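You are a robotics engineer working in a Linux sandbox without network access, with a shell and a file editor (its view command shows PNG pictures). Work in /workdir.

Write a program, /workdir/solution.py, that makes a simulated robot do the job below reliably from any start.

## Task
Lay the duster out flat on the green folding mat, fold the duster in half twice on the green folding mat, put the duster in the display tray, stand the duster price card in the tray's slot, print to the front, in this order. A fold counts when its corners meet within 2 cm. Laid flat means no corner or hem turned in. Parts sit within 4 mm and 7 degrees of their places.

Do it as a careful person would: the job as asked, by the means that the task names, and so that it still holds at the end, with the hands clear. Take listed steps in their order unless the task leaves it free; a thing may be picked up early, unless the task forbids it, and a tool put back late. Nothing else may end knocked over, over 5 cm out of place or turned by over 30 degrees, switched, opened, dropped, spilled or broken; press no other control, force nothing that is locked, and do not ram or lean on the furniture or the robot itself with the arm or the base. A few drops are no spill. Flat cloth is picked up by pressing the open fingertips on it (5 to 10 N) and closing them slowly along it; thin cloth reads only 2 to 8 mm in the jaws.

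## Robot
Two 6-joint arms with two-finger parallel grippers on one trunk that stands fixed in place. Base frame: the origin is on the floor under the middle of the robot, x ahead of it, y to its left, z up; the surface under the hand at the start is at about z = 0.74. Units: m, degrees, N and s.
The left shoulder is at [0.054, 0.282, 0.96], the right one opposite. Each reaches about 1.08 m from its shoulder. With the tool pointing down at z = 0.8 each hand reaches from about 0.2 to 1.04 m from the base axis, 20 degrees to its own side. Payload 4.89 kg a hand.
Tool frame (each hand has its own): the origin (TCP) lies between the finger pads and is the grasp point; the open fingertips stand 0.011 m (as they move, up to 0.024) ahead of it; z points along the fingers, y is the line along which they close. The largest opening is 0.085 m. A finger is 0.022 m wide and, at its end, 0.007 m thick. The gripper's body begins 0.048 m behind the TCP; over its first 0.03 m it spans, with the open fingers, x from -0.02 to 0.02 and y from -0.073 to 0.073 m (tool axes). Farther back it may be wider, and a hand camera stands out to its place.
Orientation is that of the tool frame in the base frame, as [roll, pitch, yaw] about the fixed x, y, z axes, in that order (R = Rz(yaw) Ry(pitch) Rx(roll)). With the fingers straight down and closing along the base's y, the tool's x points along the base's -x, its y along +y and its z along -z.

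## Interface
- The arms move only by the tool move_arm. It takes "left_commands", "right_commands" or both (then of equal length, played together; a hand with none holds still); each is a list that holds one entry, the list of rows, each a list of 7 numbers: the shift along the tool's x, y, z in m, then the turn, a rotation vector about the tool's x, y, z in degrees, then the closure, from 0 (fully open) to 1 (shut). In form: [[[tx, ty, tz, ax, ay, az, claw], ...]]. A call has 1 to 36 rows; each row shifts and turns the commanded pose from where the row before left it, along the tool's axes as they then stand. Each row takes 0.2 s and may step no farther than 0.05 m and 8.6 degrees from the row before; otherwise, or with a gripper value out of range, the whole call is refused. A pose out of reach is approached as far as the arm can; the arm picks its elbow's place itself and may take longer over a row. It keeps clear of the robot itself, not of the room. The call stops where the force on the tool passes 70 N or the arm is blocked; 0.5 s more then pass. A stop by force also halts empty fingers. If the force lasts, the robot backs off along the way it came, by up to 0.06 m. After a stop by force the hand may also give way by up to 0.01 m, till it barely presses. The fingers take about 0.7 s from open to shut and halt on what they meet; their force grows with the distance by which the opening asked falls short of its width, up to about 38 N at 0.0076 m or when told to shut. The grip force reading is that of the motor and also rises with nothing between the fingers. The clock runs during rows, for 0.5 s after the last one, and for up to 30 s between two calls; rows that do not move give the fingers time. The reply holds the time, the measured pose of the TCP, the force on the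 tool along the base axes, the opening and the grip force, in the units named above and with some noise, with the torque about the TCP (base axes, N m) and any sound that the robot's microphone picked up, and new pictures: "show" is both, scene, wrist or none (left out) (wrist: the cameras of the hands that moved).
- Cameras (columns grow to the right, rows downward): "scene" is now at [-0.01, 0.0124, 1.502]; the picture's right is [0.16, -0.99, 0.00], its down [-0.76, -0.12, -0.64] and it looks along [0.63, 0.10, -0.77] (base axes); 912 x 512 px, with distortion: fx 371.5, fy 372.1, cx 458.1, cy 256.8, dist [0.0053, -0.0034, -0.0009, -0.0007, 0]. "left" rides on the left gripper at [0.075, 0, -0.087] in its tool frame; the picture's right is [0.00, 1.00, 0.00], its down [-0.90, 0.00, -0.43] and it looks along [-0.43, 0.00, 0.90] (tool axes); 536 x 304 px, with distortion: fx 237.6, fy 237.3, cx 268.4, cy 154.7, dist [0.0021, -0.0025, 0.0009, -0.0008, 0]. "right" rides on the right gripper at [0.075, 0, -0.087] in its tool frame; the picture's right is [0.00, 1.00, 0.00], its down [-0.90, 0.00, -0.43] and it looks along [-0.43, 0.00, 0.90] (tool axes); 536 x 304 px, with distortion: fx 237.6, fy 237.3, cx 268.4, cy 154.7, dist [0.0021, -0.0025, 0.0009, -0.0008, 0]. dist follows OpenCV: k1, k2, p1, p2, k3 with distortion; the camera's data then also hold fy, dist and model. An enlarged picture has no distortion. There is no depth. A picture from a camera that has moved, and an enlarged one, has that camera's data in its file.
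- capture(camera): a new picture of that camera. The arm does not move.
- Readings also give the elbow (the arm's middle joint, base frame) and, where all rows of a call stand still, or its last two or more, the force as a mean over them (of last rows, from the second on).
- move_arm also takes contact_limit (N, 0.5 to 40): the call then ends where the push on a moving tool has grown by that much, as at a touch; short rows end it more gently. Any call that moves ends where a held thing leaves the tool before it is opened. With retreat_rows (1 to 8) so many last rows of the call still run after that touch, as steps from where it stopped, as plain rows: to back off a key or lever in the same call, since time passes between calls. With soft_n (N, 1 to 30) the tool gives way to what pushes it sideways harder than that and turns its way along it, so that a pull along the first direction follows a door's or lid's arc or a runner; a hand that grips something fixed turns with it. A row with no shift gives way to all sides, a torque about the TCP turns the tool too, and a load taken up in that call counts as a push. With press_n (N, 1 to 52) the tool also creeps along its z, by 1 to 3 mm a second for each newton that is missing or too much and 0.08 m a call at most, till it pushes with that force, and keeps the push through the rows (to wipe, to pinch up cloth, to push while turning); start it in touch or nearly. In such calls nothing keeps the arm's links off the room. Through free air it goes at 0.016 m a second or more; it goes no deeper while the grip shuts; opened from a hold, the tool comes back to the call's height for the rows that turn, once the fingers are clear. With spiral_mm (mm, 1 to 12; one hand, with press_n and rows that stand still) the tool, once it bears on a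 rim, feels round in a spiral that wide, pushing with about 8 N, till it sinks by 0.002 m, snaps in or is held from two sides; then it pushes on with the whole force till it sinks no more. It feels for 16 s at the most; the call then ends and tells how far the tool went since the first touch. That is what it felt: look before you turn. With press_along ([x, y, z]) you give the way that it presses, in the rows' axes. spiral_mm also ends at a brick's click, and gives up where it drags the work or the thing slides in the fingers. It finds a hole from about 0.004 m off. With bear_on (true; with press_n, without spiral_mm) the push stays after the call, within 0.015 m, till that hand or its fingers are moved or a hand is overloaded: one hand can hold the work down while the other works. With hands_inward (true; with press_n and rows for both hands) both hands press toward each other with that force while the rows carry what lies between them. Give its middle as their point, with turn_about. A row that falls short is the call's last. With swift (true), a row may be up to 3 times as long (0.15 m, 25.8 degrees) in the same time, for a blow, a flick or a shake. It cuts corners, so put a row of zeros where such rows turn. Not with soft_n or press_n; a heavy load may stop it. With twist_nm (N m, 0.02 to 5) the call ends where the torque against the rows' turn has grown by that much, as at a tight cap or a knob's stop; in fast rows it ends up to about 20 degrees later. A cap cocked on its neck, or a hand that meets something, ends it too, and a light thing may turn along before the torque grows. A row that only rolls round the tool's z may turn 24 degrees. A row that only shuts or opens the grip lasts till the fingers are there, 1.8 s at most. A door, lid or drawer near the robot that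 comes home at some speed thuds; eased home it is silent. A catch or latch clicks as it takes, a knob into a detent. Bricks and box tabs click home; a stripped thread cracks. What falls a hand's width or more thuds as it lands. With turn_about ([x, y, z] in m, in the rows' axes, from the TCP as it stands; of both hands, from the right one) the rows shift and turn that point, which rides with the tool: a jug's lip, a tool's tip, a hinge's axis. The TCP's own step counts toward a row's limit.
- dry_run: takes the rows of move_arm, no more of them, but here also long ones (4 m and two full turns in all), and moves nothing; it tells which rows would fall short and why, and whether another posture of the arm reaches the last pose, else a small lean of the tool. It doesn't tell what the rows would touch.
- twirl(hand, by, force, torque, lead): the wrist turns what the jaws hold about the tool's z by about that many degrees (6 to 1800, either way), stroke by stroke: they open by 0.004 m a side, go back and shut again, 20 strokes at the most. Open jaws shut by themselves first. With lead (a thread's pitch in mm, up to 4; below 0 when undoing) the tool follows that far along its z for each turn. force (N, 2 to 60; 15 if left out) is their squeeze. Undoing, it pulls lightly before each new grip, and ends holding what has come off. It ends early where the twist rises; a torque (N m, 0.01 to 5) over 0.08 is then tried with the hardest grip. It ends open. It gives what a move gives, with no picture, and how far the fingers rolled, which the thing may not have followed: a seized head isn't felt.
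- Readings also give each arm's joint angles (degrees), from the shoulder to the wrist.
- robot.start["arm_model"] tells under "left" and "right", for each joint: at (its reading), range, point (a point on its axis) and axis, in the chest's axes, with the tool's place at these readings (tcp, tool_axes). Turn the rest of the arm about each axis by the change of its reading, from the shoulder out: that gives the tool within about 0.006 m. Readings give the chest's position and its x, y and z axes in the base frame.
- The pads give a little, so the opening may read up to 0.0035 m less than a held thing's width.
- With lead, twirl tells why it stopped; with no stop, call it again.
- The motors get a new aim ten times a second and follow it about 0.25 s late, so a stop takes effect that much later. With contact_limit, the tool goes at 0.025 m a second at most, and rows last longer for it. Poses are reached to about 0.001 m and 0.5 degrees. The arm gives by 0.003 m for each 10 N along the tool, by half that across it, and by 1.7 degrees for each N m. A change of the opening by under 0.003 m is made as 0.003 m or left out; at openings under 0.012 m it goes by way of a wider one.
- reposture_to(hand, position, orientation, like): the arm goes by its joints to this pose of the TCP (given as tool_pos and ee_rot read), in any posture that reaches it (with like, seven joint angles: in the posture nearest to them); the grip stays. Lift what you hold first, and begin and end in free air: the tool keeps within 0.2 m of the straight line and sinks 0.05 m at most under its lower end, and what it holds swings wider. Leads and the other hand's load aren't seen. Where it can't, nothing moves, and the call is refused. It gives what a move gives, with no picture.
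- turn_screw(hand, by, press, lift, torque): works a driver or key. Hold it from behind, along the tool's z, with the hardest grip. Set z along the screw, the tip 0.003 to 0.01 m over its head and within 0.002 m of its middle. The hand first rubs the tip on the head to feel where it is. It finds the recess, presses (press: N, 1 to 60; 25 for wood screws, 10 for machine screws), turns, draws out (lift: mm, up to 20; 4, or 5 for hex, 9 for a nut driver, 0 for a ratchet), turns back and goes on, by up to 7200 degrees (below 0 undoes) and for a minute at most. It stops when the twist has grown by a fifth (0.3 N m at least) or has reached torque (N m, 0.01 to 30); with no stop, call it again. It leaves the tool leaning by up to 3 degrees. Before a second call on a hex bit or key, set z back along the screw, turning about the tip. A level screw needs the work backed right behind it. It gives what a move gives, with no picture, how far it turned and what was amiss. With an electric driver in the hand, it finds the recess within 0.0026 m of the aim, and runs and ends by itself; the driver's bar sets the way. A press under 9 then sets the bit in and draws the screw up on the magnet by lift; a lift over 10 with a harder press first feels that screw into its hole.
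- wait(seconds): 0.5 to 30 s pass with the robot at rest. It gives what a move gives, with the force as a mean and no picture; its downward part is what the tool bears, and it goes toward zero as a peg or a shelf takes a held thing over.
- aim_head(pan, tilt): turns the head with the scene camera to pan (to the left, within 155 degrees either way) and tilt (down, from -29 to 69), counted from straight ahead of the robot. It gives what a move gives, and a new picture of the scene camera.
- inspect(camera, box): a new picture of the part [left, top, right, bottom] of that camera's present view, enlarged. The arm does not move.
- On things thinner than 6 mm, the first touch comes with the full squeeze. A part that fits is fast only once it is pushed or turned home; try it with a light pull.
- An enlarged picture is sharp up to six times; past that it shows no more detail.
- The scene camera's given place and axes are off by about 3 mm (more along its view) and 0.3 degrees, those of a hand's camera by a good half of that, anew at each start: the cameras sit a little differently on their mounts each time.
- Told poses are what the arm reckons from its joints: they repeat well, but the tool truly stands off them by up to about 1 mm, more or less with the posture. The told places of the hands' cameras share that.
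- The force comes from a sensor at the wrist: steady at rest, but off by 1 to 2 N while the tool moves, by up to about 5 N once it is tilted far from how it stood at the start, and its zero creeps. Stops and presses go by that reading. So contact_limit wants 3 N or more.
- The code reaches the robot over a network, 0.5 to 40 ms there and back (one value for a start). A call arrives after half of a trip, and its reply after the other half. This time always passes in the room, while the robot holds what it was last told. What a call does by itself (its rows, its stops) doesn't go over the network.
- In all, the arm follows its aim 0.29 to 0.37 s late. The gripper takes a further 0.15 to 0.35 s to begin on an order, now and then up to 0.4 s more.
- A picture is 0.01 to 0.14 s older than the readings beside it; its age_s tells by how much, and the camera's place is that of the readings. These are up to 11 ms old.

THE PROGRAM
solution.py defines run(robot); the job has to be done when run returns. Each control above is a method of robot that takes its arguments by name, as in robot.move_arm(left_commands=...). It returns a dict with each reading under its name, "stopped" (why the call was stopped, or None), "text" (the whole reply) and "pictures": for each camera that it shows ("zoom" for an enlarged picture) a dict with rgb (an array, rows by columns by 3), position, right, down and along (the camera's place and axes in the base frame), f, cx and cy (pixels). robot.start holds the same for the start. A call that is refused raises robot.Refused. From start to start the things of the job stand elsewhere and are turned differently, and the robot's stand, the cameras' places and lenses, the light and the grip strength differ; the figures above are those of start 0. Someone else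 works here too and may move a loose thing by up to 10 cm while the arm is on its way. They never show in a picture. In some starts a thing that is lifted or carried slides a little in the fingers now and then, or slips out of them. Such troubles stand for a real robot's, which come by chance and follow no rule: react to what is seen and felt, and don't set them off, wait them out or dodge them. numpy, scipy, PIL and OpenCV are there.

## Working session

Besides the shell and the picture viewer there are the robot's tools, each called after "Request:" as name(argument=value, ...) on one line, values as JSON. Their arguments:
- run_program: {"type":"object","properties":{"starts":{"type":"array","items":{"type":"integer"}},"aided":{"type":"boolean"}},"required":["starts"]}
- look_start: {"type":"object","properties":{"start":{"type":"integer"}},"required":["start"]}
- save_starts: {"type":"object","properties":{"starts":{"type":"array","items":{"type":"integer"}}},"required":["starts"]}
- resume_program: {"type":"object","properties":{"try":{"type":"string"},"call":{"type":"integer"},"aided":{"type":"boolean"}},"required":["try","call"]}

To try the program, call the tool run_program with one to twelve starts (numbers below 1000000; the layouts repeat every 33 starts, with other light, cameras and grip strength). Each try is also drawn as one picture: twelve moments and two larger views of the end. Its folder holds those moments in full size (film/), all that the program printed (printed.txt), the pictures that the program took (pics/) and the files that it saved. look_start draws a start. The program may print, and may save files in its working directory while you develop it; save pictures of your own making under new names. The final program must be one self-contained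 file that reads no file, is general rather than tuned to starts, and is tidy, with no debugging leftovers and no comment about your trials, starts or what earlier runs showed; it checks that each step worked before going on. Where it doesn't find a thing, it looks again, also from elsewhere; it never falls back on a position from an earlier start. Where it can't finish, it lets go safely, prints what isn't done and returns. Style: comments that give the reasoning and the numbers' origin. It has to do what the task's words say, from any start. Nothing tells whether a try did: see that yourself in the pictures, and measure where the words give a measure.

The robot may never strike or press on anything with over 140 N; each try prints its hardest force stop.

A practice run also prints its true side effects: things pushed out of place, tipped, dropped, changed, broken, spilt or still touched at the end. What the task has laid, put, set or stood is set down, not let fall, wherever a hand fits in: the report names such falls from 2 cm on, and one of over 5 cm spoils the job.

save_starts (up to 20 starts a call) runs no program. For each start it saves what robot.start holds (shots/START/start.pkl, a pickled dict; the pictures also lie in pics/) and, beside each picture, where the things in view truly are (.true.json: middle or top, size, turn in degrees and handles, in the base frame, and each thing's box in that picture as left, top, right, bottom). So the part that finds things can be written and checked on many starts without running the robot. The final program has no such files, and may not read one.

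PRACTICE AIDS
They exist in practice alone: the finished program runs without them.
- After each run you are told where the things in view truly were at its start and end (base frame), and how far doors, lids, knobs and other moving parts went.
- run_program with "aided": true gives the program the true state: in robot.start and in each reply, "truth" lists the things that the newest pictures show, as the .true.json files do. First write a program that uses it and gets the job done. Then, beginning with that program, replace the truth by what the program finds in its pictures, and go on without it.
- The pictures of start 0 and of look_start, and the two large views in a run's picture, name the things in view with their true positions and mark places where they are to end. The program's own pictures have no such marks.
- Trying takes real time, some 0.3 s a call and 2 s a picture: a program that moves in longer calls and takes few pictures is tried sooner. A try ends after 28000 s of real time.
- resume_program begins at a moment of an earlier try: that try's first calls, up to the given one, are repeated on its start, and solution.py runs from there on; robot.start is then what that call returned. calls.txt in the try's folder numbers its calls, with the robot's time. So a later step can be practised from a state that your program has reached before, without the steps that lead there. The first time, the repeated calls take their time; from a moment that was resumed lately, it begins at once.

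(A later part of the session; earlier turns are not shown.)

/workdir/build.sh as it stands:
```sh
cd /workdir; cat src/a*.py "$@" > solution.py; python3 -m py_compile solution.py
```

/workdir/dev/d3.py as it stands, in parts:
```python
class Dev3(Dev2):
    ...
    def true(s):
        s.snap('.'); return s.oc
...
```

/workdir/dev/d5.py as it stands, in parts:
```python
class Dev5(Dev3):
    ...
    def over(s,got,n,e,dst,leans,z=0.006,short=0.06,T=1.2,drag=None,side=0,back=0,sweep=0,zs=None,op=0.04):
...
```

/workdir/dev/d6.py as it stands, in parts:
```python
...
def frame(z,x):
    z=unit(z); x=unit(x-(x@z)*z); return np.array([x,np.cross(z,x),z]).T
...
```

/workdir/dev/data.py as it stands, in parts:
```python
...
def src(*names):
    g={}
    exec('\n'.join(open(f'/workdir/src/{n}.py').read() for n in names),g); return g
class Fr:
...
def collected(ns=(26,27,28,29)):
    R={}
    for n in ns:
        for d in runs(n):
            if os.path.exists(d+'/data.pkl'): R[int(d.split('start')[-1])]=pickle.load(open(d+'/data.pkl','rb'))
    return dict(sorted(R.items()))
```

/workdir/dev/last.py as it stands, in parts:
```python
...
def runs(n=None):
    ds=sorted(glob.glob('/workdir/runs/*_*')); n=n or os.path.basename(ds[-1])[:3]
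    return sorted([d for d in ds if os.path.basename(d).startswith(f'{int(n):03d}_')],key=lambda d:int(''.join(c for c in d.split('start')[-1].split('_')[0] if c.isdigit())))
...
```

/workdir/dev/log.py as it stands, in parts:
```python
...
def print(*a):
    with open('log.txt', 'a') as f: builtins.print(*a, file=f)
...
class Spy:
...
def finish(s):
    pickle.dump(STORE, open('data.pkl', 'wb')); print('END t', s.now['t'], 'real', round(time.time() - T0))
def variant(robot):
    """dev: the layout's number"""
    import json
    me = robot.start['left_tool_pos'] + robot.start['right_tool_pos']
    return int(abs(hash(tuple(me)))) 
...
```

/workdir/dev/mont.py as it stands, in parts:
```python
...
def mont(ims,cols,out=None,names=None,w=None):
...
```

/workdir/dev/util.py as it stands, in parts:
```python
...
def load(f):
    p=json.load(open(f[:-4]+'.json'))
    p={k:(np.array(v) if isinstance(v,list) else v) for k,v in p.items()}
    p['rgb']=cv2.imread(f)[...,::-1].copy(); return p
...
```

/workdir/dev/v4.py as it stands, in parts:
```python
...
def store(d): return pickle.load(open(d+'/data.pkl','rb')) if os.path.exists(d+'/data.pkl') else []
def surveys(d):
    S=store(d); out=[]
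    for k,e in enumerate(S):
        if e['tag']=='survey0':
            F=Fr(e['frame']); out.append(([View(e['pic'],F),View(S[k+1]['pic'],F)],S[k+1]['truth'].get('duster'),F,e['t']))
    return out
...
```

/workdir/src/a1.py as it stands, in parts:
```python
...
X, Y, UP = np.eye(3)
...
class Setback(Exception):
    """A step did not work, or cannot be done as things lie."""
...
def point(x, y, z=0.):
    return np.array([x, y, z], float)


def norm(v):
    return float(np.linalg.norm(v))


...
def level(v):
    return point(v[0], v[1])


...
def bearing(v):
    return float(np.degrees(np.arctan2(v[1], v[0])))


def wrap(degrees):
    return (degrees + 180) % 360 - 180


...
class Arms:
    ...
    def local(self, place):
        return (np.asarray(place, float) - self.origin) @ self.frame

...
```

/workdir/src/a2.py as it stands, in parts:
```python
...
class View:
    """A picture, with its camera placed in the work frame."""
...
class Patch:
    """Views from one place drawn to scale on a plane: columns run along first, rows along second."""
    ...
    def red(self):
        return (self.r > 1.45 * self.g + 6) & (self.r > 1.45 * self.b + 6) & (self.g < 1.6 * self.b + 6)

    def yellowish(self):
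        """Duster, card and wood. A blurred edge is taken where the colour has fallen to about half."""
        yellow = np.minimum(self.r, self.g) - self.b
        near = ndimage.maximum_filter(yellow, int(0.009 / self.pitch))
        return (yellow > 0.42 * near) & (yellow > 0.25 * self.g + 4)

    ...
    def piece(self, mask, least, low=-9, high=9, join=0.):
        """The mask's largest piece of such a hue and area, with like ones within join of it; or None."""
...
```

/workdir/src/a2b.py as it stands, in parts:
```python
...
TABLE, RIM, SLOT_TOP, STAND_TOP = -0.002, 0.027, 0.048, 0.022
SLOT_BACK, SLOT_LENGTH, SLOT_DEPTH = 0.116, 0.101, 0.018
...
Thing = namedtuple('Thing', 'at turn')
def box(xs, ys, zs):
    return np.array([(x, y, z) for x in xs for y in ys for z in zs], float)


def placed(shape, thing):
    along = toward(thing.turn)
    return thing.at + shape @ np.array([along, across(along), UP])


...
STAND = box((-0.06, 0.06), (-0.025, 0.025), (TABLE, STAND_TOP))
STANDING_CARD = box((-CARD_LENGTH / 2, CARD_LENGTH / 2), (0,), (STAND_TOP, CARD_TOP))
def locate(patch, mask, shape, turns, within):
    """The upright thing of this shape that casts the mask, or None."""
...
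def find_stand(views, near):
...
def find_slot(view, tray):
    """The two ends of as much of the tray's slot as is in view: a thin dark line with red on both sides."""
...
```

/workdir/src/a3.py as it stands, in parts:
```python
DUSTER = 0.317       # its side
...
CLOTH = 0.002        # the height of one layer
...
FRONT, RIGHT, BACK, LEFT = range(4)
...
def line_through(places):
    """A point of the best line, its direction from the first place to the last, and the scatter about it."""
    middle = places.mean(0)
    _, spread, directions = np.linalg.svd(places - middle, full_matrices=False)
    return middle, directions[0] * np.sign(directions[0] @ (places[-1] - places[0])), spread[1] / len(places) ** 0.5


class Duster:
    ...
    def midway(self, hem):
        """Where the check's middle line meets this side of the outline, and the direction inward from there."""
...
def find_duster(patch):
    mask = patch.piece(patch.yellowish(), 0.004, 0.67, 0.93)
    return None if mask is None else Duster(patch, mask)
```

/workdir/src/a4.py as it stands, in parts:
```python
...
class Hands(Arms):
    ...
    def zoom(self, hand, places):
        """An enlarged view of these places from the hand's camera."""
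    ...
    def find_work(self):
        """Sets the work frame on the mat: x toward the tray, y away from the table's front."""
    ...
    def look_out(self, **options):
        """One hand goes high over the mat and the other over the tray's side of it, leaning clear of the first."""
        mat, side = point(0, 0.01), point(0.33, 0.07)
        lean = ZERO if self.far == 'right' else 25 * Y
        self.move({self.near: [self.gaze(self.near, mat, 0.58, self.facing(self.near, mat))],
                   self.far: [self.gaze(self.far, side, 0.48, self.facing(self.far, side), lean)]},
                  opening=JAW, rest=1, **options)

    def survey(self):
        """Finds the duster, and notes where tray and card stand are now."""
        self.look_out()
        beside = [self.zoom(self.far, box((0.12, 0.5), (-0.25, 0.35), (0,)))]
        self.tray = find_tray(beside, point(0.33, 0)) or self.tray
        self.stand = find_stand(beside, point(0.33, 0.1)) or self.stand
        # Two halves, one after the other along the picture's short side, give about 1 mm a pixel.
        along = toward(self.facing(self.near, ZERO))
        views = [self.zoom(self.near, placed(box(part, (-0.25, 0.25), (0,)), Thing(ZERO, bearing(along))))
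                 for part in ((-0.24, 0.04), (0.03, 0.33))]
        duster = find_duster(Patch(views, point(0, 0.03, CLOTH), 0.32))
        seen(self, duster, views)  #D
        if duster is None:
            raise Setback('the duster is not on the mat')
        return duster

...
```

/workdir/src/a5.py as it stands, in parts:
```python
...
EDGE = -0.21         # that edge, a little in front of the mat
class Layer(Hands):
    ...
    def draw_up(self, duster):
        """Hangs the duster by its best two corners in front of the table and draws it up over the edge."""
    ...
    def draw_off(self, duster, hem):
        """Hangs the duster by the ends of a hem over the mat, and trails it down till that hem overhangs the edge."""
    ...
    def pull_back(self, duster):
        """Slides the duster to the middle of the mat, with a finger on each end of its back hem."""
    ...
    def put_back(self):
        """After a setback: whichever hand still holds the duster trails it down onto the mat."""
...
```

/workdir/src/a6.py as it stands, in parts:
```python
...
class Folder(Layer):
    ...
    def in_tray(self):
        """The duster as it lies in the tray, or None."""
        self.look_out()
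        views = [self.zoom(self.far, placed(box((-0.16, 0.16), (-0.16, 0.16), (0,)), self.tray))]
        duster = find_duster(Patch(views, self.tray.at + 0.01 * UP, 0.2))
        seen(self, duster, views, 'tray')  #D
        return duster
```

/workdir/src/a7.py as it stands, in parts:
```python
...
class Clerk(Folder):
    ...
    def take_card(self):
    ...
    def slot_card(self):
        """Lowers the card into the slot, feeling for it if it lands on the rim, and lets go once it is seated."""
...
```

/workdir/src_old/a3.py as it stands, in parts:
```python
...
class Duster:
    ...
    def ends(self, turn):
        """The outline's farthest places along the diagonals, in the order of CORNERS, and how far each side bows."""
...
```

Request:
run_program(starts=[0,4,7,8,13,15,19,21,22,26,27,30], aided=true)

```text
start 0: the program ran to its end; ended at 34 s after 22 calls; force stops 0; side effects: none; picture: runs/043_start0/film.png
truly, at the start (base frame, m): duster middle [0.859, 0.192, 0.759], its own corners [[0.842, 0.275, 0.743], [0.771, 0.186, 0.743], [0.803, 0.039, 0.743], [0.993, 0.248, 0.743]], 41% lying open; green folding mat top [0.776, 0.206, 0.742], turned -135.0 degrees; tray top [0.497, 0.005, 0.744], turned -135.0 degrees; duster price card middle [0.64, -0.088, 0.782], turned -139.0 degrees; card stand middle [0.641, -0.089, 0.752], turned -139.0 degrees; display tray middle [0.502, 0.001, 0.765], turned -135.0 degrees
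truly, at the end (base frame, m): duster middle [0.859, 0.192, 0.759], its own corners [[0.842, 0.275, 0.743], [0.771, 0.186, 0.743], [0.803, 0.039, 0.743], [0.993, 0.248, 0.743]], 41% lying open; green folding mat top [0.776, 0.206, 0.742], turned -135.0 degrees; tray top [0.497, 0.005, 0.744], turned -135.0 degrees; duster price card middle [0.58, -0.078, 0.808], turned -135.0 degrees; card stand middle [0.64, -0.089, 0.752], turned -139.0 degrees; display tray middle [0.501, 0.001, 0.765], turned -135.0 degrees

start 4: the program ran to its end; ended at 21 s after 14 calls; force stops 0; side effects: du card is still touched; picture: runs/043_start4/film.png
truly, at the start (base frame, m): duster middle [0.746, 0.137, 0.761], its own corners [[0.751, 0.217, 0.744], [0.653, 0.128, 0.759], [0.66, 0.037, 0.743], [0.793, 0.139, 0.772]], 36% lying open; green folding mat top [0.741, 0.171, 0.742], turned -135.0 degrees; tray top [0.462, -0.03, 0.744], turned -135.0 degrees; duster price card middle [0.693, -0.192, 0.782], turned -100.0 degrees; display tray middle [0.466, -0.035, 0.765], turned -135.0 degrees; travel bottle middle [0.858, 0.457, 0.793], turned -163.0 degrees; card stand middle [0.694, -0.192, 0.752], turned -100.0 degrees; travel bottle middle [0.9, 0.521, 0.793], turned -150.0 degrees; price ticket middle [0.946, 0.412, 0.808], turned -135.0 degrees
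truly, at the end (base frame, m): duster middle [0.746, 0.137, 0.761], its own corners [[0.751, 0.217, 0.744], [0.653, 0.128, 0.759], [0.66, 0.037, 0.743], [0.793, 0.139, 0.772]], 36% lying open; green folding mat top [0.741, 0.171, 0.742], turned -135.0 degrees; tray top [0.462, -0.03, 0.744], turned -135.0 degrees; duster price card middle [0.556, -0.121, 0.852], turned -135.0 degrees; display tray middle [0.466, -0.035, 0.765], turned -135.0 degrees; card stand middle [0.696, -0.192, 0.752], turned -100.0 degrees

start 7: the program ran to its end; ended at 4 s after 5 calls; force stops 0; side effects: none; picture: runs/043_start7/film.png
truly, at the start (base frame, m): duster middle [0.889, 0.183, 0.762], its own corners [[0.894, 0.261, 0.743], [0.796, 0.173, 0.747], [0.814, 0.096, 0.743], [1.024, 0.197, 0.743]], 36% lying open; green folding mat top [0.776, 0.206, 0.742], turned -135.0 degrees; tray top [0.497, 0.005, 0.744], turned -135.0 degrees; duster price card middle [0.801, -0.122, 0.782], turned -144.0 degrees; display tray middle [0.502, 0.001, 0.765], turned -135.0 degrees; card stand middle [0.801, -0.122, 0.752], turned -144.0 degrees; travel bottle middle [0.893, 0.493, 0.793], turned -163.0 degrees
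truly, at the end (base frame, m): duster middle [0.889, 0.183, 0.762], its own corners [[0.894, 0.261, 0.743], [0.796, 0.173, 0.747], [0.814, 0.096, 0.743], [1.024, 0.197, 0.743]], 36% lying open; green folding mat top [0.776, 0.206, 0.742], turned -135.0 degrees; tray top [0.497, 0.005, 0.744], turned -135.0 degrees; duster price card middle [0.801, -0.122, 0.782], turned -144.0 degrees; display tray middle [0.502, 0.001, 0.765], turned -135.0 degrees; card stand middle [0.801, -0.122, 0.752], turned -144.0 degrees

start 8: the program ran to its end; ended at 5 s after 5 calls; force stops 0; side effects: none; picture: runs/043_start8/film.png
truly, at the start (base frame, m): duster middle [0.678, -0.558, 0.761], its own corners [[0.754, -0.514, 0.743], [0.636, -0.479, 0.743], [0.547, -0.58, 0.743], [0.772, -0.65, 0.742]], 37% lying open; green folding mat top [0.695, -0.453, 0.742], turned -180.0 degrees; tray top [0.355, -0.398, 0.744], turned -180.0 degrees; duster price card middle [0.357, -0.63, 0.782], turned -168.0 degrees; display tray middle [0.355, -0.404, 0.765], turned -180.0 degrees; card stand middle [0.357, -0.631, 0.752], turned -168.0 degrees
truly, at the end (base frame, m): duster middle [0.678, -0.558, 0.761], its own corners [[0.754, -0.514, 0.743], [0.636, -0.479, 0.743], [0.547, -0.58, 0.743], [0.772, -0.65, 0.742]], 37% lying open; green folding mat top [0.695, -0.453, 0.742], turned -180.0 degrees; tray top [0.355, -0.398, 0.744], turned -180.0 degrees; duster price card middle [0.357, -0.63, 0.782], turned -168.0 degrees; display tray middle [0.355, -0.404, 0.765], turned -180.0 degrees; card stand middle [0.357, -0.631, 0.752], turned -168.0 degrees

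start 13: the program ran to its end; ended at 19 s after 12 calls; force stops 0; side effects: none; picture: runs/043_start13/film.png
truly, at the start (base frame, m): duster middle [0.862, 0.154, 0.758], its own corners [[0.874, 0.239, 0.743], [0.773, 0.191, 0.759], [0.733, 0.058, 0.743], [1.007, 0.105, 0.741]], 38% lying open; green folding mat top [0.776, 0.206, 0.742], turned -135.0 degrees; tray top [0.497, 0.005, 0.744], turned -135.0 degrees; duster price card middle [0.662, -0.179, 0.782], turned -158.0 degrees; card stand middle [0.662, -0.18, 0.752], turned -158.0 degrees; travel bottle middle [0.893, 0.493, 0.793], turned -163.0 degrees; display tray middle [0.502, 0.001, 0.765], turned -135.0 degrees; price ticket middle [0.981, 0.447, 0.808], turned -135.0 degrees; travel bottle middle [0.936, 0.556, 0.793], turned -150.0 degrees; price ticket middle [1.042, 0.508, 0.808], turned -135.0 degrees
truly, at the end (base frame, m): duster middle [0.862, 0.154, 0.758], its own corners [[0.874, 0.239, 0.743], [0.773, 0.191, 0.759], [0.733, 0.058, 0.743], [1.007, 0.105, 0.741]], 38% lying open; green folding mat top [0.776, 0.206, 0.742], turned -135.0 degrees; tray top [0.497, 0.005, 0.744], turned -135.0 degrees; duster price card middle [0.645, -0.107, 0.741], turned -170.0 degrees; card stand middle [0.662, -0.18, 0.752], turned -158.0 degrees; display tray middle [0.502, 0.001, 0.765], turned -135.0 degrees

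start 15: the program ran to its end; ended at 5 s after 5 calls; force stops 0; side effects: none; picture: runs/043_start15/film.png
truly, at the start (base frame, m): duster middle [0.707, -0.527, 0.758], its own corners [[0.768, -0.453, 0.743], [0.647, -0.464, 0.743], [0.569, -0.583, 0.743], [0.837, -0.609, 0.742]], 43% lying open; green folding mat top [0.745, -0.403, 0.742], turned -180.0 degrees; tray top [0.405, -0.348, 0.744], turned -180.0 degrees; duster price card middle [0.435, -0.538, 0.782], turned 157.0 degrees; card stand middle [0.434, -0.539, 0.752], turned 157.0 degrees; display tray middle [0.405, -0.354, 0.765], turned -180.0 degrees
truly, at the end (base frame, m): duster middle [0.707, -0.527, 0.758], its own corners [[0.768, -0.453, 0.743], [0.647, -0.464, 0.743], [0.569, -0.583, 0.743], [0.837, -0.609, 0.742]], 43% lying open; green folding mat top [0.745, -0.403, 0.742], turned -180.0 degrees; tray top [0.405, -0.348, 0.744], turned -180.0 degrees; duster price card middle [0.435, -0.538, 0.782], turned 157.0 degrees; display tray middle [0.405, -0.354, 0.765], turned -180.0 degrees; card stand middle [0.434, -0.539, 0.752], turned 157.0 degrees

start 19: the program ran to its end; ended at 22 s after 14 calls; force stops 0; side effects: du card is still touched; picture: runs/043_start19/film.png
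truly, at the start (base frame, m): duster middle [0.761, 0.173, 0.76], its own corners [[0.756, 0.26, 0.743], [0.675, 0.177, 0.743], [0.677, 0.071, 0.743], [0.907, 0.177, 0.743]], 36% lying open; green folding mat top [0.741, 0.171, 0.742], turned -135.0 degrees; tray top [0.462, -0.03, 0.744], turned -135.0 degrees; duster price card middle [0.684, -0.215, 0.782], turned -142.0 degrees; card stand middle [0.685, -0.216, 0.752], turned -142.0 degrees; display tray middle [0.466, -0.035, 0.765], turned -135.0 degrees; travel bottle middle [0.858, 0.457, 0.793], turned -163.0 degrees
truly, at the end (base frame, m): duster middle [0.761, 0.173, 0.76], its own corners [[0.756, 0.26, 0.743], [0.675, 0.177, 0.743], [0.677, 0.071, 0.743], [0.907, 0.177, 0.743]], 36% lying open; green folding mat top [0.741, 0.171, 0.742], turned -135.0 degrees; tray top [0.462, -0.03, 0.744], turned -135.0 degrees; duster price card middle [0.553, -0.121, 0.852], turned -135.0 degrees; display tray middle [0.466, -0.035, 0.765], turned -135.0 degrees; card stand middle [0.685, -0.216, 0.752], turned -142.0 degrees

start 21: the program ran to its end; ended at 24 s after 14 calls; force stops 0; side effects: du card is still touched; picture: runs/043_start21/film.png
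truly, at the start (base frame, m): duster middle [0.776, 0.111, 0.758], its own corners [[0.771, 0.201, 0.743], [0.69, 0.124, 0.743], [0.672, -0.011, 0.741], [0.883, 0.097, 0.767]], 34% lying open; green folding mat top [0.776, 0.206, 0.742], turned -135.0 degrees; tray top [0.497, 0.005, 0.744], turned -135.0 degrees; duster price card middle [0.808, -0.112, 0.782], turned -166.0 degrees; travel bottle middle [0.893, 0.493, 0.793], turned -163.0 degrees; price ticket middle [0.981, 0.447, 0.808], turned -135.0 degrees; travel bottle middle [0.936, 0.556, 0.793], turned -150.0 degrees; price ticket middle [1.042, 0.508, 0.808], turned -135.0 degrees; travel bottle middle [0.999, 0.599, 0.793], turned -95.0 degrees
truly, at the end (base frame, m): duster middle [0.776, 0.111, 0.758], its own corners [[0.771, 0.201, 0.743], [0.69, 0.124, 0.743], [0.672, -0.011, 0.741], [0.883, 0.097, 0.767]], 34% lying open; green folding mat top [0.776, 0.206, 0.742], turned -135.0 degrees; tray top [0.497, 0.005, 0.744], turned -135.0 degrees; duster price card middle [0.588, -0.084, 0.848], turned -134.0 degrees; display tray middle [0.502, 0.001, 0.765], turned -135.0 degrees; card stand middle [0.808, -0.112, 0.752], turned -166.0 degrees

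start 22: the program ran to its end; ended at 22 s after 14 calls; force stops 0; side effects: du card is still touched; picture: runs/043_start22/film.png
truly, at the start (base frame, m): duster middle [0.774, 0.198, 0.76], its own corners [[0.764, 0.285, 0.743], [0.678, 0.181, 0.755], [0.702, 0.074, 0.743], [0.891, 0.237, 0.743]], 38% lying open; green folding mat top [0.741, 0.242, 0.742], turned -135.0 degrees; tray top [0.462, 0.04, 0.744], turned -135.0 degrees; duster price card middle [0.571, -0.114, 0.782], turned -114.0 degrees; card stand middle [0.572, -0.114, 0.752], turned -114.0 degrees; display tray middle [0.466, 0.036, 0.765], turned -135.0 degrees; travel bottle middle [0.858, 0.528, 0.793], turned -163.0 degrees; travel bottle middle [0.9, 0.592, 0.793], turned -150.0 degrees; price ticket middle [0.946, 0.483, 0.808], turned -135.0 degrees
truly, at the end (base frame, m): duster middle [0.774, 0.198, 0.76], its own corners [[0.764, 0.285, 0.743], [0.678, 0.181, 0.755], [0.702, 0.074, 0.743], [0.891, 0.237, 0.743]], 38% lying open; green folding mat top [0.741, 0.242, 0.742], turned -135.0 degrees; tray top [0.462, 0.04, 0.744], turned -135.0 degrees; duster price card middle [0.551, -0.05, 0.847], turned -135.0 degrees; card stand middle [0.572, -0.114, 0.752], turned -114.0 degrees; display tray middle [0.466, 0.036, 0.765], turned -135.0 degrees

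start 26: the program ran to its end; ended at 20 s after 14 calls; force stops 0; side effects: du card is still touched; picture: runs/043_start26/film.png
truly, at the start (base frame, m): duster middle [0.755, 0.239, 0.761], its own corners [[0.753, 0.333, 0.743], [0.669, 0.209, 0.743], [0.69, 0.142, 0.743], [0.894, 0.255, 0.743]], 37% lying open; green folding mat top [0.741, 0.313, 0.742], turned -135.0 degrees; tray top [0.462, 0.111, 0.744], turned -135.0 degrees; duster price card middle [0.616, -0.026, 0.782], turned -139.0 degrees; card stand middle [0.616, -0.026, 0.752], turned -139.0 degrees; display tray middle [0.466, 0.107, 0.765], turned -135.0 degrees; travel bottle middle [0.858, 0.599, 0.793], turned -163.0 degrees; travel bottle middle [0.9, 0.663, 0.793], turned -150.0 degrees; price ticket middle [0.946, 0.553, 0.808], turned -135.0 degrees
truly, at the end (base frame, m): duster middle [0.755, 0.239, 0.761], its own corners [[0.753, 0.333, 0.743], [0.669, 0.209, 0.743], [0.69, 0.142, 0.743], [0.894, 0.255, 0.743]], 37% lying open; green folding mat top [0.741, 0.313, 0.742], turned -135.0 degrees; tray top [0.462, 0.111, 0.744], turned -135.0 degrees; duster price card middle [0.551, 0.019, 0.85], turned -135.0 degrees; card stand middle [0.616, -0.026, 0.752], turned -139.0 degrees; display tray middle [0.466, 0.107, 0.765], turned -135.0 degrees

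start 27: the program ran to its end; ended at 24 s after 15 calls; force stops 0; side effects: du card is still touched; picture: runs/043_start27/film.png
truly, at the start (base frame, m): duster middle [0.75, 0.107, 0.76], its own corners [[0.756, 0.193, 0.743], [0.657, 0.126, 0.743], [0.668, 0.005, 0.743], [0.885, 0.084, 0.743]], 40% lying open; green folding mat top [0.741, 0.171, 0.742], turned -135.0 degrees; tray top [0.462, -0.03, 0.744], turned -135.0 degrees; duster price card middle [0.633, -0.136, 0.782], turned -101.0 degrees; card stand middle [0.634, -0.136, 0.752], turned -101.0 degrees; travel bottle middle [0.858, 0.457, 0.793], turned -163.0 degrees; display tray middle [0.466, -0.035, 0.765], turned -135.0 degrees; price ticket middle [0.946, 0.412, 0.808], turned -135.0 degrees; travel bottle middle [0.9, 0.521, 0.793], turned -150.0 degrees
truly, at the end (base frame, m): duster middle [0.75, 0.107, 0.76], its own corners [[0.756, 0.193, 0.743], [0.657, 0.126, 0.743], [0.668, 0.005, 0.743], [0.885, 0.084, 0.743]], 40% lying open; green folding mat top [0.741, 0.171, 0.742], turned -135.0 degrees; tray top [0.462, -0.03, 0.744], turned -135.0 degrees; duster price card middle [0.554, -0.12, 0.852], turned -135.0 degrees; card stand middle [0.634, -0.136, 0.752], turned -101.0 degrees; display tray middle [0.466, -0.035, 0.765], turned -135.0 degrees

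start 30: the program ran to its end; ended at 21 s after 14 calls; force stops 0; side effects: du card is still touched; picture: runs/043_start30/film.png
truly, at the start (base frame, m): duster middle [0.783, 0.081, 0.76], its own corners [[0.767, 0.168, 0.743], [0.692, 0.089, 0.743], [0.765, -0.044, 0.743], [0.815, 0.116, 0.774]], 36% lying open; green folding mat top [0.776, 0.136, 0.742], turned -135.0 degrees; tray top [0.497, -0.066, 0.744], turned -135.0 degrees; duster price card middle [0.641, -0.152, 0.782], turned -136.0 degrees; card stand middle [0.642, -0.153, 0.752], turned -136.0 degrees; display tray middle [0.502, -0.07, 0.765], turned -135.0 degrees
truly, at the end (base frame, m): duster middle [0.783, 0.081, 0.76], its own corners [[0.767, 0.168, 0.743], [0.692, 0.089, 0.743], [0.765, -0.044, 0.743], [0.815, 0.116, 0.774]], 36% lying open; green folding mat top [0.776, 0.136, 0.742], turned -135.0 degrees; tray top [0.497, -0.066, 0.744], turned -135.0 degrees; duster price card middle [0.587, -0.155, 0.851], turned -135.0 degrees; card stand middle [0.641, -0.152, 0.752], turned -136.0 degrees; display tray middle [0.502, -0.07, 0.765], turned -135.0 degrees
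```

```bash
cd /workdir; cat > lg.sh <<'E'
for d in $(ls -d /workdir/runs/$1_start* | sort -t t -k3 -V); do s=${d##*start}; if [ -z "$3" ] || echo " $3 " | grep -q " $s "; then echo "== $s"; grep -E "${2:-.}" $d/log.txt | cut -c1-${W:-230}; fi; done
E
sh lg.sh 043 '^(variant|survey| stand| tray| face| top| tap| spiral|Setback|[A-Za-z]*Error|  M|\{)' | sed -e 's/Thing(at=array//' -e 's/np.float64//g' -e 's/array//g'
```

```text
== 0
variant 1
survey (([ 4.4, -0.5]), (0.0)) (([2.7, 2.3]), (-0.0))
 stand ([0.308, 0.111, 0.   ]), turn=(-3.4412393083945148)) (([ 3.3, -0.9]), (0.6))
 tray ([ 0.343, -0.055,  0.   ]), turn=(-0.06858283127550993)) (([3.3, 1.6]), (-0.1))
 face -0.0038 -0.0138 0.0 [0.097 0.071] [-4.351 -0.61   0.   ]
 top 0.8 -1.3 0.26
  MOVE stopped in row 4 (right hand): the force on the tool changed by as much as was asked; the 
 tap [-0.048  0.077  0.15 ] stopped in row 4 (right hand): the force on the tool changed by as much as was asked; the commanded pose now lies on the row's line, as far along as the tool got
 spiral [ -0.401   0.148 -17.75 ] stopped in row 3 (right hand): it sank and bears again, or is held from two sides; the commanded pose is now the measured one t: 30.8
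{'name': 'duster price card', 'centre': [0.58, -0.078, 0.808], 'size': [0.098, 0.001, 0.072], 'yaw': -135.0, 'tilt': 2, 'foot_top_z': [0.772, 0.844]}
== 4
variant 2
survey (([ 8.1, -2.7]), (8.2)) (([4.2, 3.6]), (0.0))
 stand ([0.289, 0.23 , 0.   ]), turn=(35.5919684639816)) (([0.8, 3.8]), (0.6))
 tray ([ 0.341, -0.049,  0.   ]), turn=(0.5784500299182058)) (([3.6, 3.1]), (0.6))
== 7
variant 2
survey None (([ 4.4, -0.7]), (0.2))
== 8
variant 3
survey (([0.8, 0.8]), (4.0)) None
AttributeError: 'NoneType' object has no attribute 'turn'
== 13
variant 1
survey (([-2.4,  1.8]), (0.3)) (([-1.3,  1.5]), (-0.0))
 stand ([0.354, 0.196, 0.   ]), turn=(-22.911300418218957)) (([-0.9,  1.2]), (0.1))
  MOVE stopped in row 4 (right hand): the held thing left the tool; the commanded pose is now the
== 15
variant 1
survey None None
== 19
variant 2
survey (([-3.4,  5.5]), (-1.7)) (([2. , 1.9]), (0.0))
 stand ([0.312, 0.232, 0.   ]), turn=(-7.138443126481448)) (([0. , 0.9]), (-0.1))
 tray ([ 0.34 , -0.057,  0.   ]), turn=(0.6344543408472417)) (([1.8, 0.9]), (0.6))
== 21
variant 3
survey (([-1. , -0.6]), (0.5)) (([-0.4, -0.7]), (-0.1))
 stand ([0.201, 0.25 , 0.   ]), turn=(-30.488104728735323)) (([-2. , -1.3]), (0.0))
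 tray ([ 0.342, -0.053,  0.   ]), turn=(1.011485074288792)) (([-0.3, -1.5]), (0.5))
== 22
variant 2
survey (([-0.5, -0.5]), (0.5)) (([0.5, 0.2]), (0.1))
 stand ([0.37 , 0.131, 0.   ]), turn=(21.18542987061548)) (([-0.3, -0.7]), (0.2))
 tray ([ 0.34 , -0.056,  0.   ]), turn=(0.23683941564384825)) (([ 0.2, -0.7]), (0.2))
== 26
variant 1
survey (([1.6, 0.6]), (1.2)) (([2.5, 1. ]), (-0.2))
 stand ([0.328, 0.154, 0.   ]), turn=(-3.4815456257758797)) (([1. , 0.2]), (0.5))
 tray ([ 0.342, -0.052,  0.   ]), turn=(0.1336385784965672)) (([3.5, 0.4]), (0.1))
== 27
variant 0
survey (([ 9.6, -6.9]), (10.7)) (([ 3.2, -0.2]), (0.1))
 stand ([0.294, 0.144, 0.   ]), turn=(34.72894487874753)) (([1.6, 0.8]), (0.7))
 tray ([ 0.342, -0.053,  0.   ]), turn=(0.3555873570276988)) (([2.9, 0.2]), (0.4))
== 30
variant 0
survey (([ 2.9, -2.1]), (0.3)) (([ 1.2, -0.5]), (-0.3))
 stand ([0.3  , 0.108, 0.   ]), turn=(-1.059035645044247)) (([ 0.8, -1.2]), (-0.1))
 tray ([ 0.341, -0.056,  0.   ]), turn=(0.24797527676725473)) (([ 1. , -1.2]), (0.2))
```

```bash
cd /workdir; for s in 4 7 19 21 22 26 27 30; do tail -4 runs/043_start$s/log.txt | grep -i setback | tail -1; done; cd dev; cat > v9.py <<'E'
from v4 import *
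# v9 RUN starts idx/tags cols H : raw kept pictures of several starts
n=sys.argv[1]; sel=[int(x) for x in sys.argv[2].split(',')]; H=int(sys.argv[5]); ims=[];nm=[]
for s in sel:
    S=store(f'/workdir/runs/{int(n):03d}_start{s}')
    for k in sys.argv[3].split(','):
        try: ks=[int(k)]
        except ValueError: ks=[i for i,e in enumerate(S) if e['tag']==k]
        for k in ks:
            if not -len(S)<=k<len(S): continue
            im=np.ascontiguousarray(np.clip(S[k]['pic']['rgb'][...,::-1]*1.2,0,255).astype(np.uint8)); f=min(H/im.shape[0],1.4*H/im.shape[1]); ims.append(cv2.resize(im,None,fx=f,fy=f,interpolation=cv2.INTER_AREA)); nm.append(f"{s}/{k} {S[k]['tag']}")
mont(ims,int(sys.argv[4]),'/workdir/view/v.png',nm)
E
python3 v9.py 43 4,19,21,22,26,27,30 -1 4 270; cp ../view/v.png ../view/v2.png;  python3 v9.py 43 7,8,15,27 beside 4 290
```

```text
<run_path>.Setback: card and slot are not both in view
<run_path>.Setback: the card stand is not in view
<run_path>.Setback: card and slot are not both in view
<run_path>.Setback: card and slot are not both in view
<run_path>.Setback: card and slot are not both in view
<run_path>.Setback: card and slot are not both in view
<run_path>.Setback: card and slot are not both in view
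<run_path>.Setback: card and slot are not both in view
```

View /workdir/view/v2.png

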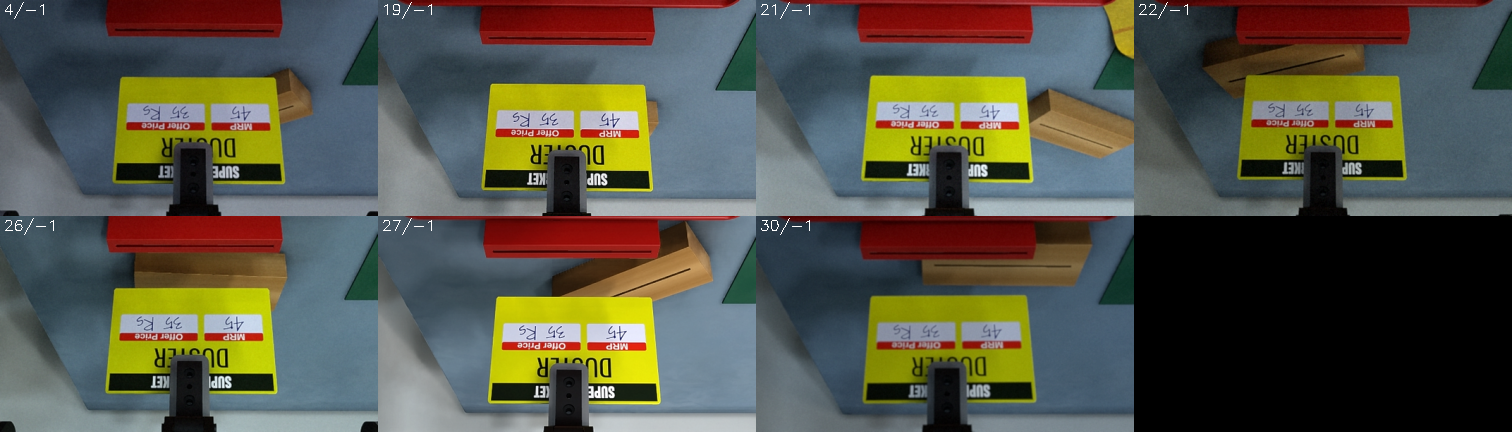

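View /workdir/view/v.png

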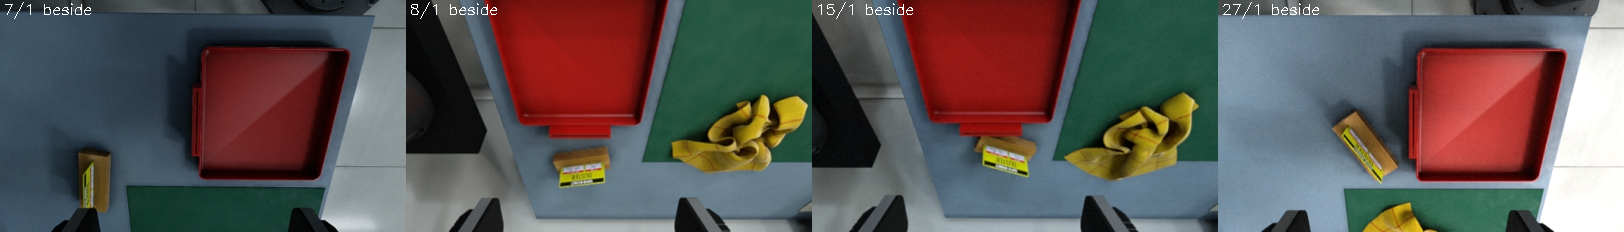

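```bash
cd /workdir; cat > dev/ed.py <<'E'
def sub(path, old, new, count=1):
    path='/workdir/src/'+path+'.py'; s=open(path).read(); assert old in s, (path, old[:60]); open(path,'w').write(s.replace(old,new,count))
def between(path, a, b, new):
    path='/workdir/src/'+path+'.py'; s=open(path).read(); i=s.index(a); j=s.index(b,i) if b else len(s); open(path,'w').write(s[:i]+new+s[j:])
E
cd dev; python3 - <<'E'
from ed import *
between('a2b', "def find_stand(", "def card_mask", '''def find_card(views, near):
    """The card standing in its stand, turned so that its print is to the right of its length; or None."""
    patch = Patch(views, near + STAND_TOP * UP, 0.3, 0.0015)
    yellow, hue = np.minimum(patch.r, patch.g) - patch.b, patch.hue()
    wood = patch.piece(ndimage.binary_opening((yellow > 0.25 * patch.g + 2) & (abs(hue - 0.65) < 0.22), iterations=2),
                       0.001, 0.45, 0.69, join=0.08)      # the card may cut the stand's picture in two
    if wood is None:
        return None
    card = patch.yellowish() & (hue > 0.92) & (np.linalg.norm(patch.places - patch.places[wood].mean(0), axis=-1) < 0.1)
    card = ndimage.binary_opening(card, np.ones((1, 3))) | ndimage.binary_opening(card, np.ones((3, 1)))
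    found = locate(patch, wood | card, np.vstack([STAND, STANDING_CARD]), (-60, 0, 60), 0.005) if card.sum() > 20 else None
    return found and Thing(found.at, wrap(2 * found.turn) / 2)


''')
between('a2b', "    redness = patch.r - patch.g", "    labels, count", '''    redness = patch.r - patch.g
    banks = np.minimum(np.roll(redness, 7, 0), np.roll(redness, -7, 0))
    contrast = np.where(np.roll(patch.red(), 7, 0) & np.roll(patch.red(), -7, 0), 1 - redness / np.maximum(banks, 1), 0)
    dark = contrast > max(0.5 * np.percentile(contrast.max(0), 70), 0.1)
''')
E
cat > t7.py <<'E'
from v4 import *
np.set_printoptions(precision=1,suppress=True,linewidth=200)
def er(th,t,F): return None if th is None else (((th.at-F.local(t.get('centre',t.get('top'))))[:2]*1000).round().tolist(),round(wrap(th.turn-t['yaw']+bearing(F.frame[:,0]))))
for r in runs(43):
    S=store(r); out=[]
    for k,e in enumerate(S):
        F=Fr(e['frame']); v=View(e['pic'],F); T=e['truth']
        if e['tag']=='beside' or k==4: out+=[er(find_card([v],point(0.33,0.1)),T['card stand'],F)]
        if k==6:
            tray=Thing(level(F.local(T['tray']['top'])),0.); c=placed(point(0,SLOT_BACK,SLOT_TOP),tray); x=find_slot(v,tray); out+=[x if x is None else ((x-c)[:,:2]*1000).ravel()]
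    print(r[-7:],*out)
for s,D in collected((26,27,28)).items():
    F=Fr(D['frame']); T={t['name']:t for t in json.load(open(f'/workdir/shots/{s}/pics/000_scene.true.json'))['things']}; out=[s]
    tray=Thing(level(F.local(T['tray']['top'])),0.); c=placed(point(0,SLOT_BACK,SLOT_TOP),tray)
    for tag in('trayzoom','card','cardL'):
        if tag in D and 'card stand' in D[tag]['truth']: out+=[er(find_card([View(D[tag]['pic'],F)],point(0.33,0.1)),D[tag]['truth']['card stand'],F)]
    for tag in('face','beside'):
        if tag in D: x=find_slot(View(D[tag]['pic'],F),tray); out+=[x if x is None else ((x-c)[:,:2]*1000).ravel()]
    print(*out)
E
python3 t7.py
```

```text
_start0 None None [-50.7   1.2  48.9   0.8]
_start4 ([2.0, 3.0], 3) None [-49.5  -1.2  49.5  -1.3]
_start7 None
_start8 None
start13 ([2.0, -1.0], 0) None
start15 None
start19 ([2.0, 0.0], 1) None [-51.9  12.9  53.1  12.7]
start21 None ([-3.0, -1.0], 0) [-53.7  -0.8  46.8  -0. ]
start22 ([-0.0, -0.0], 1) ([2.0, 0.0], 1) [-49.8   0.9  49.8   0.9]
start26 ([5.0, 0.0], 1) None [-49.5  -4.4  49.2  -4. ]
start27 ([2.0, 2.0], 4) ([6.0, 5.0], 1) [-42.6  -0.   52.2  -0. ]
start30 None ([0.0, -2.0], 0) [-51.3   0.3  48.9   0.8]
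0 None None None [-50.7   1.2  48.9   1.2]
1 ([-1.0, -4.0], -2) None None [-51.6   2.   48.    1.1]
2 ([1.0, -0.0], -2) None None [-49.5   0.2  50.4   0.6]
3 None None None [-49.2  -0.   50.7   0.1]
4 None None None [-49.2  -0.4  49.5  -0.5]
5 None None None
6 ([1.0, 0.0], -4) None None [-48.6   1.9  50.4   1.4]
7 None None None
8 None None None
9 ([-6.0, -4.0], 1) None None [-51.6   0.2  48.9   0.3]
10 None None ([-0.0, -5.0], -1) [-50.4  -1.2  48.6  -1.3]
11 None None None [-47.7   0.   51.6   0.7] [-20.7  -0.3  50.7  -0.1]
12 None ([0.0, -1.0], 0) None [-51.3  -5.9  47.1  -5.4] [-21.3  -0.8  50.4  -0.9]
13 ([-3.0, -0.0], -1) None None [-50.4   0.3  50.1   0.5] [-35.7   1.1  48.6   1.3]
14 None None None [-53.7   3.9  47.4   4.3] [-22.2   0.1  50.7  -0. ]
15 None None None [-50.4  -4.1  49.2  -4.4] [-33.6   1.8  48.6   1.8]
16 None ([4.0, 1.0], 1) None [-49.5  -3.4  48.9  -2.9] [-31.8   0.8  50.7   0.8]
17 None None None [-52.5   0.4  48.   -0.1] [-30.3  -2.6  50.7  -2.5]
18 None None None [-51.3   0.2  49.2   0.3] [-29.4  -0.5  48.6  -0.2]
19 None None None [-50.1   5.1  50.1   5. ] [-24.6   0.5  50.1   0.7]
20 None None None [-49.2  -4.2  49.8  -3.8] [-23.1  -1.3  50.4  -1.6]
21 None None None [-52.8  -0.5  47.7  -0.9] [-25.2  -1.1  49.8  -1.2]
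22 None ([4.0, 1.0], 0) None [-49.8   0.6  49.5   0.7] [-33.6  -1.4  48.9  -1.1]
23 None ([-3.0, -1.0], 0) None [-50.7   2.2  49.5   2.1] [-24.9  -0.9  49.2  -0.7]
24 None ([1.0, 0.0], 1) None [-48.6   0.1  50.7  -0.7] [-49.8  -1.8  51.   -2. ]
25 None None None [-49.5   1.2  50.7   1.3] [-24.    1.   51.3   0.9]
26 None None None [-49.2  -4.3  49.2  -4.2] [-25.5  -0.3  50.7  -0.1]
27 None None None [-49.8   0.3  50.1   0.3] [-24.9  -0.3  52.5  -0.2]
28 None ([7.0, 0.0], -1) None [-50.1   2.7  50.1   2.3] [-20.4  -1.4  52.5  -1.7]
29 None None None [-49.5   0.2  51.    0.4] [-18.6  -1.3  53.1  -1.1]
30 None ([1.0, -1.0], 0) None [-51.    0.2  48.6   0.6] [-25.5  -0.9  48.9  -1. ]
31 None ([3.0, 2.0], 1) None [-51.9   0.9  47.4   0.9] [-21.9   0.3  50.7   0.5]
```

```bash
cd /workdir/dev; python3 - <<'E'
from ed import *
s=open('/workdir/src_old/a2b.py').read(); old=s[s.index('def find_stand('):s.index('def card_mask')]
between('a2b', "def find_card(", "def card_mask", old)
E
cat > t8.py <<'E'
from v4 import *
ims=[]
for s in (19,27,4,26):
    e=store(f'/workdir/runs/043_start{s}')[6]; F=Fr(e['frame']); view=View(e['pic'],F); tray=Thing(level(F.local(e['truth']['tray']['top'])),0.)
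    patch = Patch([view], placed(point(0, SLOT_BACK, SLOT_TOP), tray), (0.066, 0.014), 0.0003, X, Y)
    redness = patch.r - patch.g
    banks = np.minimum(np.roll(redness, 7, 0), np.roll(redness, -7, 0))
    contrast = np.where(np.roll(patch.red(), 7, 0) & np.roll(patch.red(), -7, 0), 1 - redness / np.maximum(banks, 1), 0)
    ims+=[np.clip(patch.rgb[...,::-1]*1.5,0,255).astype(np.uint8),(contrast.clip(0,1)*255).astype(np.uint8)]
mont(ims,2,'/workdir/view/v.png')
E
python3 t8.py
```

```text
(no output)
```

View /workdir/view/v.png

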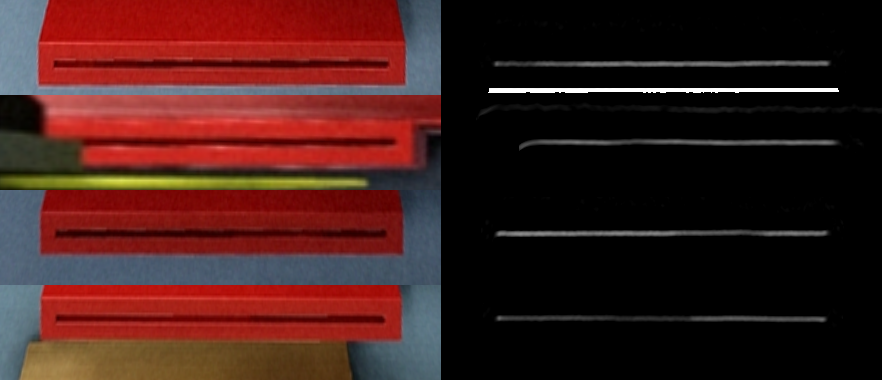

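```bash
cd /workdir/dev; python3 - <<'E'
from ed import *
between('a2b', "    redness = patch.r - patch.g", None, '''    redness, red, places = patch.r - patch.g, patch.red(), patch.places[7:-7]      # the banks are 7 rows off
    banks = np.minimum(redness[:-14], redness[14:])
    contrast = np.where(red[:-14] & red[14:], 1 - redness[7:-7] / np.maximum(banks, 1), 0)
    dark = ndimage.binary_opening(contrast > max(0.45 * np.percentile(contrast.max(0), 70), 0.1), np.ones((1, 9)))
    row = np.argmax(ndimage.uniform_filter1d(dark.sum(1), 5))
    dark[np.abs(np.arange(len(dark)) - row) > 8] = False
    if dark.any(0).sum() * patch.pitch < 0.04:
        return None
    middle, way, _ = line_through(places.swapaxes(0, 1)[dark.T])
    run = (places[dark] - middle) @ way
    return middle + np.outer((run.min(), run.max()), way)
''')
sub('a4', "mat, side = point(0, 0.01), point(0.33, 0.07)", "mat, side = point(0, 0.01), point(0.32, 0.03)")
sub('a4', "side, 0.48,", "side, 0.55,")
sub('a4', "box((0.12, 0.5), (-0.25, 0.35), (0,))", "box((0.08, 0.52), (-0.25, 0.38), (0,))")
E
sed -i "s/out+=\[er(find_card(\[v\],point(0.33,0.1)),T\['card stand'\],F)\]/pass/; /find_card(\[View/s/out+=.*/pass/" t7.py; python3 t7.py | cut -c1-100 | head -24
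cat > ../src/a8.py <<'E'


# ---------------------------------------------------------------- the job

class Job(Clerk):
    def duster_steps(self):
        """Looks before every move and takes the next step from what it sees, so a step that failed is done over."""
        earned = 0      # how many folds there may be: one more than were last seen, in order, on the mat
        hems = []       # the hems to take next
        for _ in range(P.get('moves', 24)):
            try:
                duster = self.survey()
                folds = duster.folds()
                if folds is not None and folds <= earned and np.abs(duster.ends[:, :2]).max() < 0.2:
                    earned, hems = folds + 1, []
                    print('STEP', folds)  #D
                    (self.fold_once, self.fold_again, self.carry_to_tray)[folds](duster)
                    if folds == 2:
                        duster = self.in_tray()
                        return
                    continue
                if earned > 1 and P.get('stop'): return  #D
                earned = 0
                if (duster.rim[:, 1] < EDGE + 0.01).sum() > 50:
                    print('PULL')  #D
                    self.pull_back(duster)
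                elif duster.area < 0.62 * DUSTER ** 2 or not hems:
                    print('UP')  #D
                    hems = [FRONT] + [RIGHT] * 4
                    self.draw_up(duster)
                else:
                    print('OFF', hems[0])  #D
                    self.draw_off(duster, hems.pop(0))
            except Setback as setback:
                print('Setback:', setback)
                self.put_back()
        raise Setback('the duster is not folded in the tray')
E
cat > k2.py <<'E'
def run(robot):
    s = Job(Spy(robot)); k = variant(robot) % 4; P['stop'] = 1; P['moves'] = 14
    try:
        s.find_work(); s.duster_steps()
        s.look_out(); s.take_card(); s.slot_card()
        s.zoom('left', placed(point(0, SLOT_BACK, SLOT_TOP), s.tray) + box((-0.085, 0.085), (-0.02, 0.03), (-0.01, 0.11))); print(TRUTH['duster price card'])
    except Exception as e:
        print('FAIL', traceback.format_exc()[-500:])
    finish(s)
E
cd ..; sh build.sh dev/log.py dev/k2.py; cd dev; cat > t9.py <<'E'
from v4 import *
for r in runs(32):
    for k,(v,t,F,tt) in enumerate(surveys(r)):
        d=find_duster(Patch(v,point(0,0.03,CLOTH),0.32))
        if d.area>0.09 or (d.rim[:,1]<-0.2).sum()>0:
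            print(r[-7:],k,d.folds(),(d.rim[:,1]<-0.2).sum(),end=' ')
            if d.folds()==0: print([ (d.midway(h)[0]*1000).round()[:2] for h in (LEFT,RIGHT)],(F.local(t['own_corners']).mean(0)*1000).round(),end='')
            print()
E
python3 t9.py
```

```text
_start0 [-50.7   1.2  48.9   0.8]
_start4 [-49.5  -1.2  49.5  -1.3]
_start7
_start8
start13
start15
start19 [-49.8   5.   50.1   4.8]
start21 [-53.7  -0.7  46.8  -0. ]
start22 [-49.8   0.9  49.8   0.9]
start26 [-49.5  -4.4  49.2  -4. ]
start27 [-42.3  -0.1  52.5  -0. ]
start30 [-51.3   0.3  48.9   0.8]
0 [-50.7   1.2  48.9   1.2]
1 [-51.6   2.   48.3   1.1]
2 [-49.5   0.2  50.4   0.6]
3 [-49.2  -0.   50.7   0.1]
4 [-49.5  -0.4  49.8  -0.5]
5
6 [-48.6   1.8  50.7   1.5]
7
8
9 [-51.9   0.2  48.9   0.3]
10 [-50.4  -1.2  48.6  -1.3]
11 [-48.    0.1  51.6   0.8] [-21.   -0.3  50.7  -0.1]
_start1 1 None 0 
_start1 2 None 164 
_start1 3 0 0 [array([-155.,   -7.]), array([154.,   8.])] [ 4. -5.  5.]
_start4 3 None 157 
_start4 4 0 0 [array([-156.,  -18.]), array([158.,  -2.])] [ 1. -9.  2.]
_start5 3 None 158 
_start5 4 0 0 [array([-160.,   -4.]), array([156.,   0.])] [ 2. -5.  8.]
_start9 2 None 157 
_start9 3 0 0 [array([-161.,   -0.]), array([156.,  -0.])] [ 1. -2.  4.]
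start11 2 None 153 
start11 3 None 0 
start13 1 None 0 
start13 2 None 163 
start13 3 0 0 [array([-148.,  -24.]), array([166.,   1.])] [ 10. -12.   1.]
start17 2 None 162 
start17 3 None 0 
start21 3 None 169 
start21 4 0 0 [array([-161.,    6.]), array([153.,  -1.])] [-1.  1.  1.]
start23 2 None 165 
start23 3 0 0 [array([-158.,  -11.]), array([156.,  -2.])] [  2. -12.   8.]
start26 3 None 152 
start26 4 None 0 
start30 2 None 160 
start30 3 None 0 
start32 1 None 0 
start32 2 None 163 
start32 3 None 0 
```

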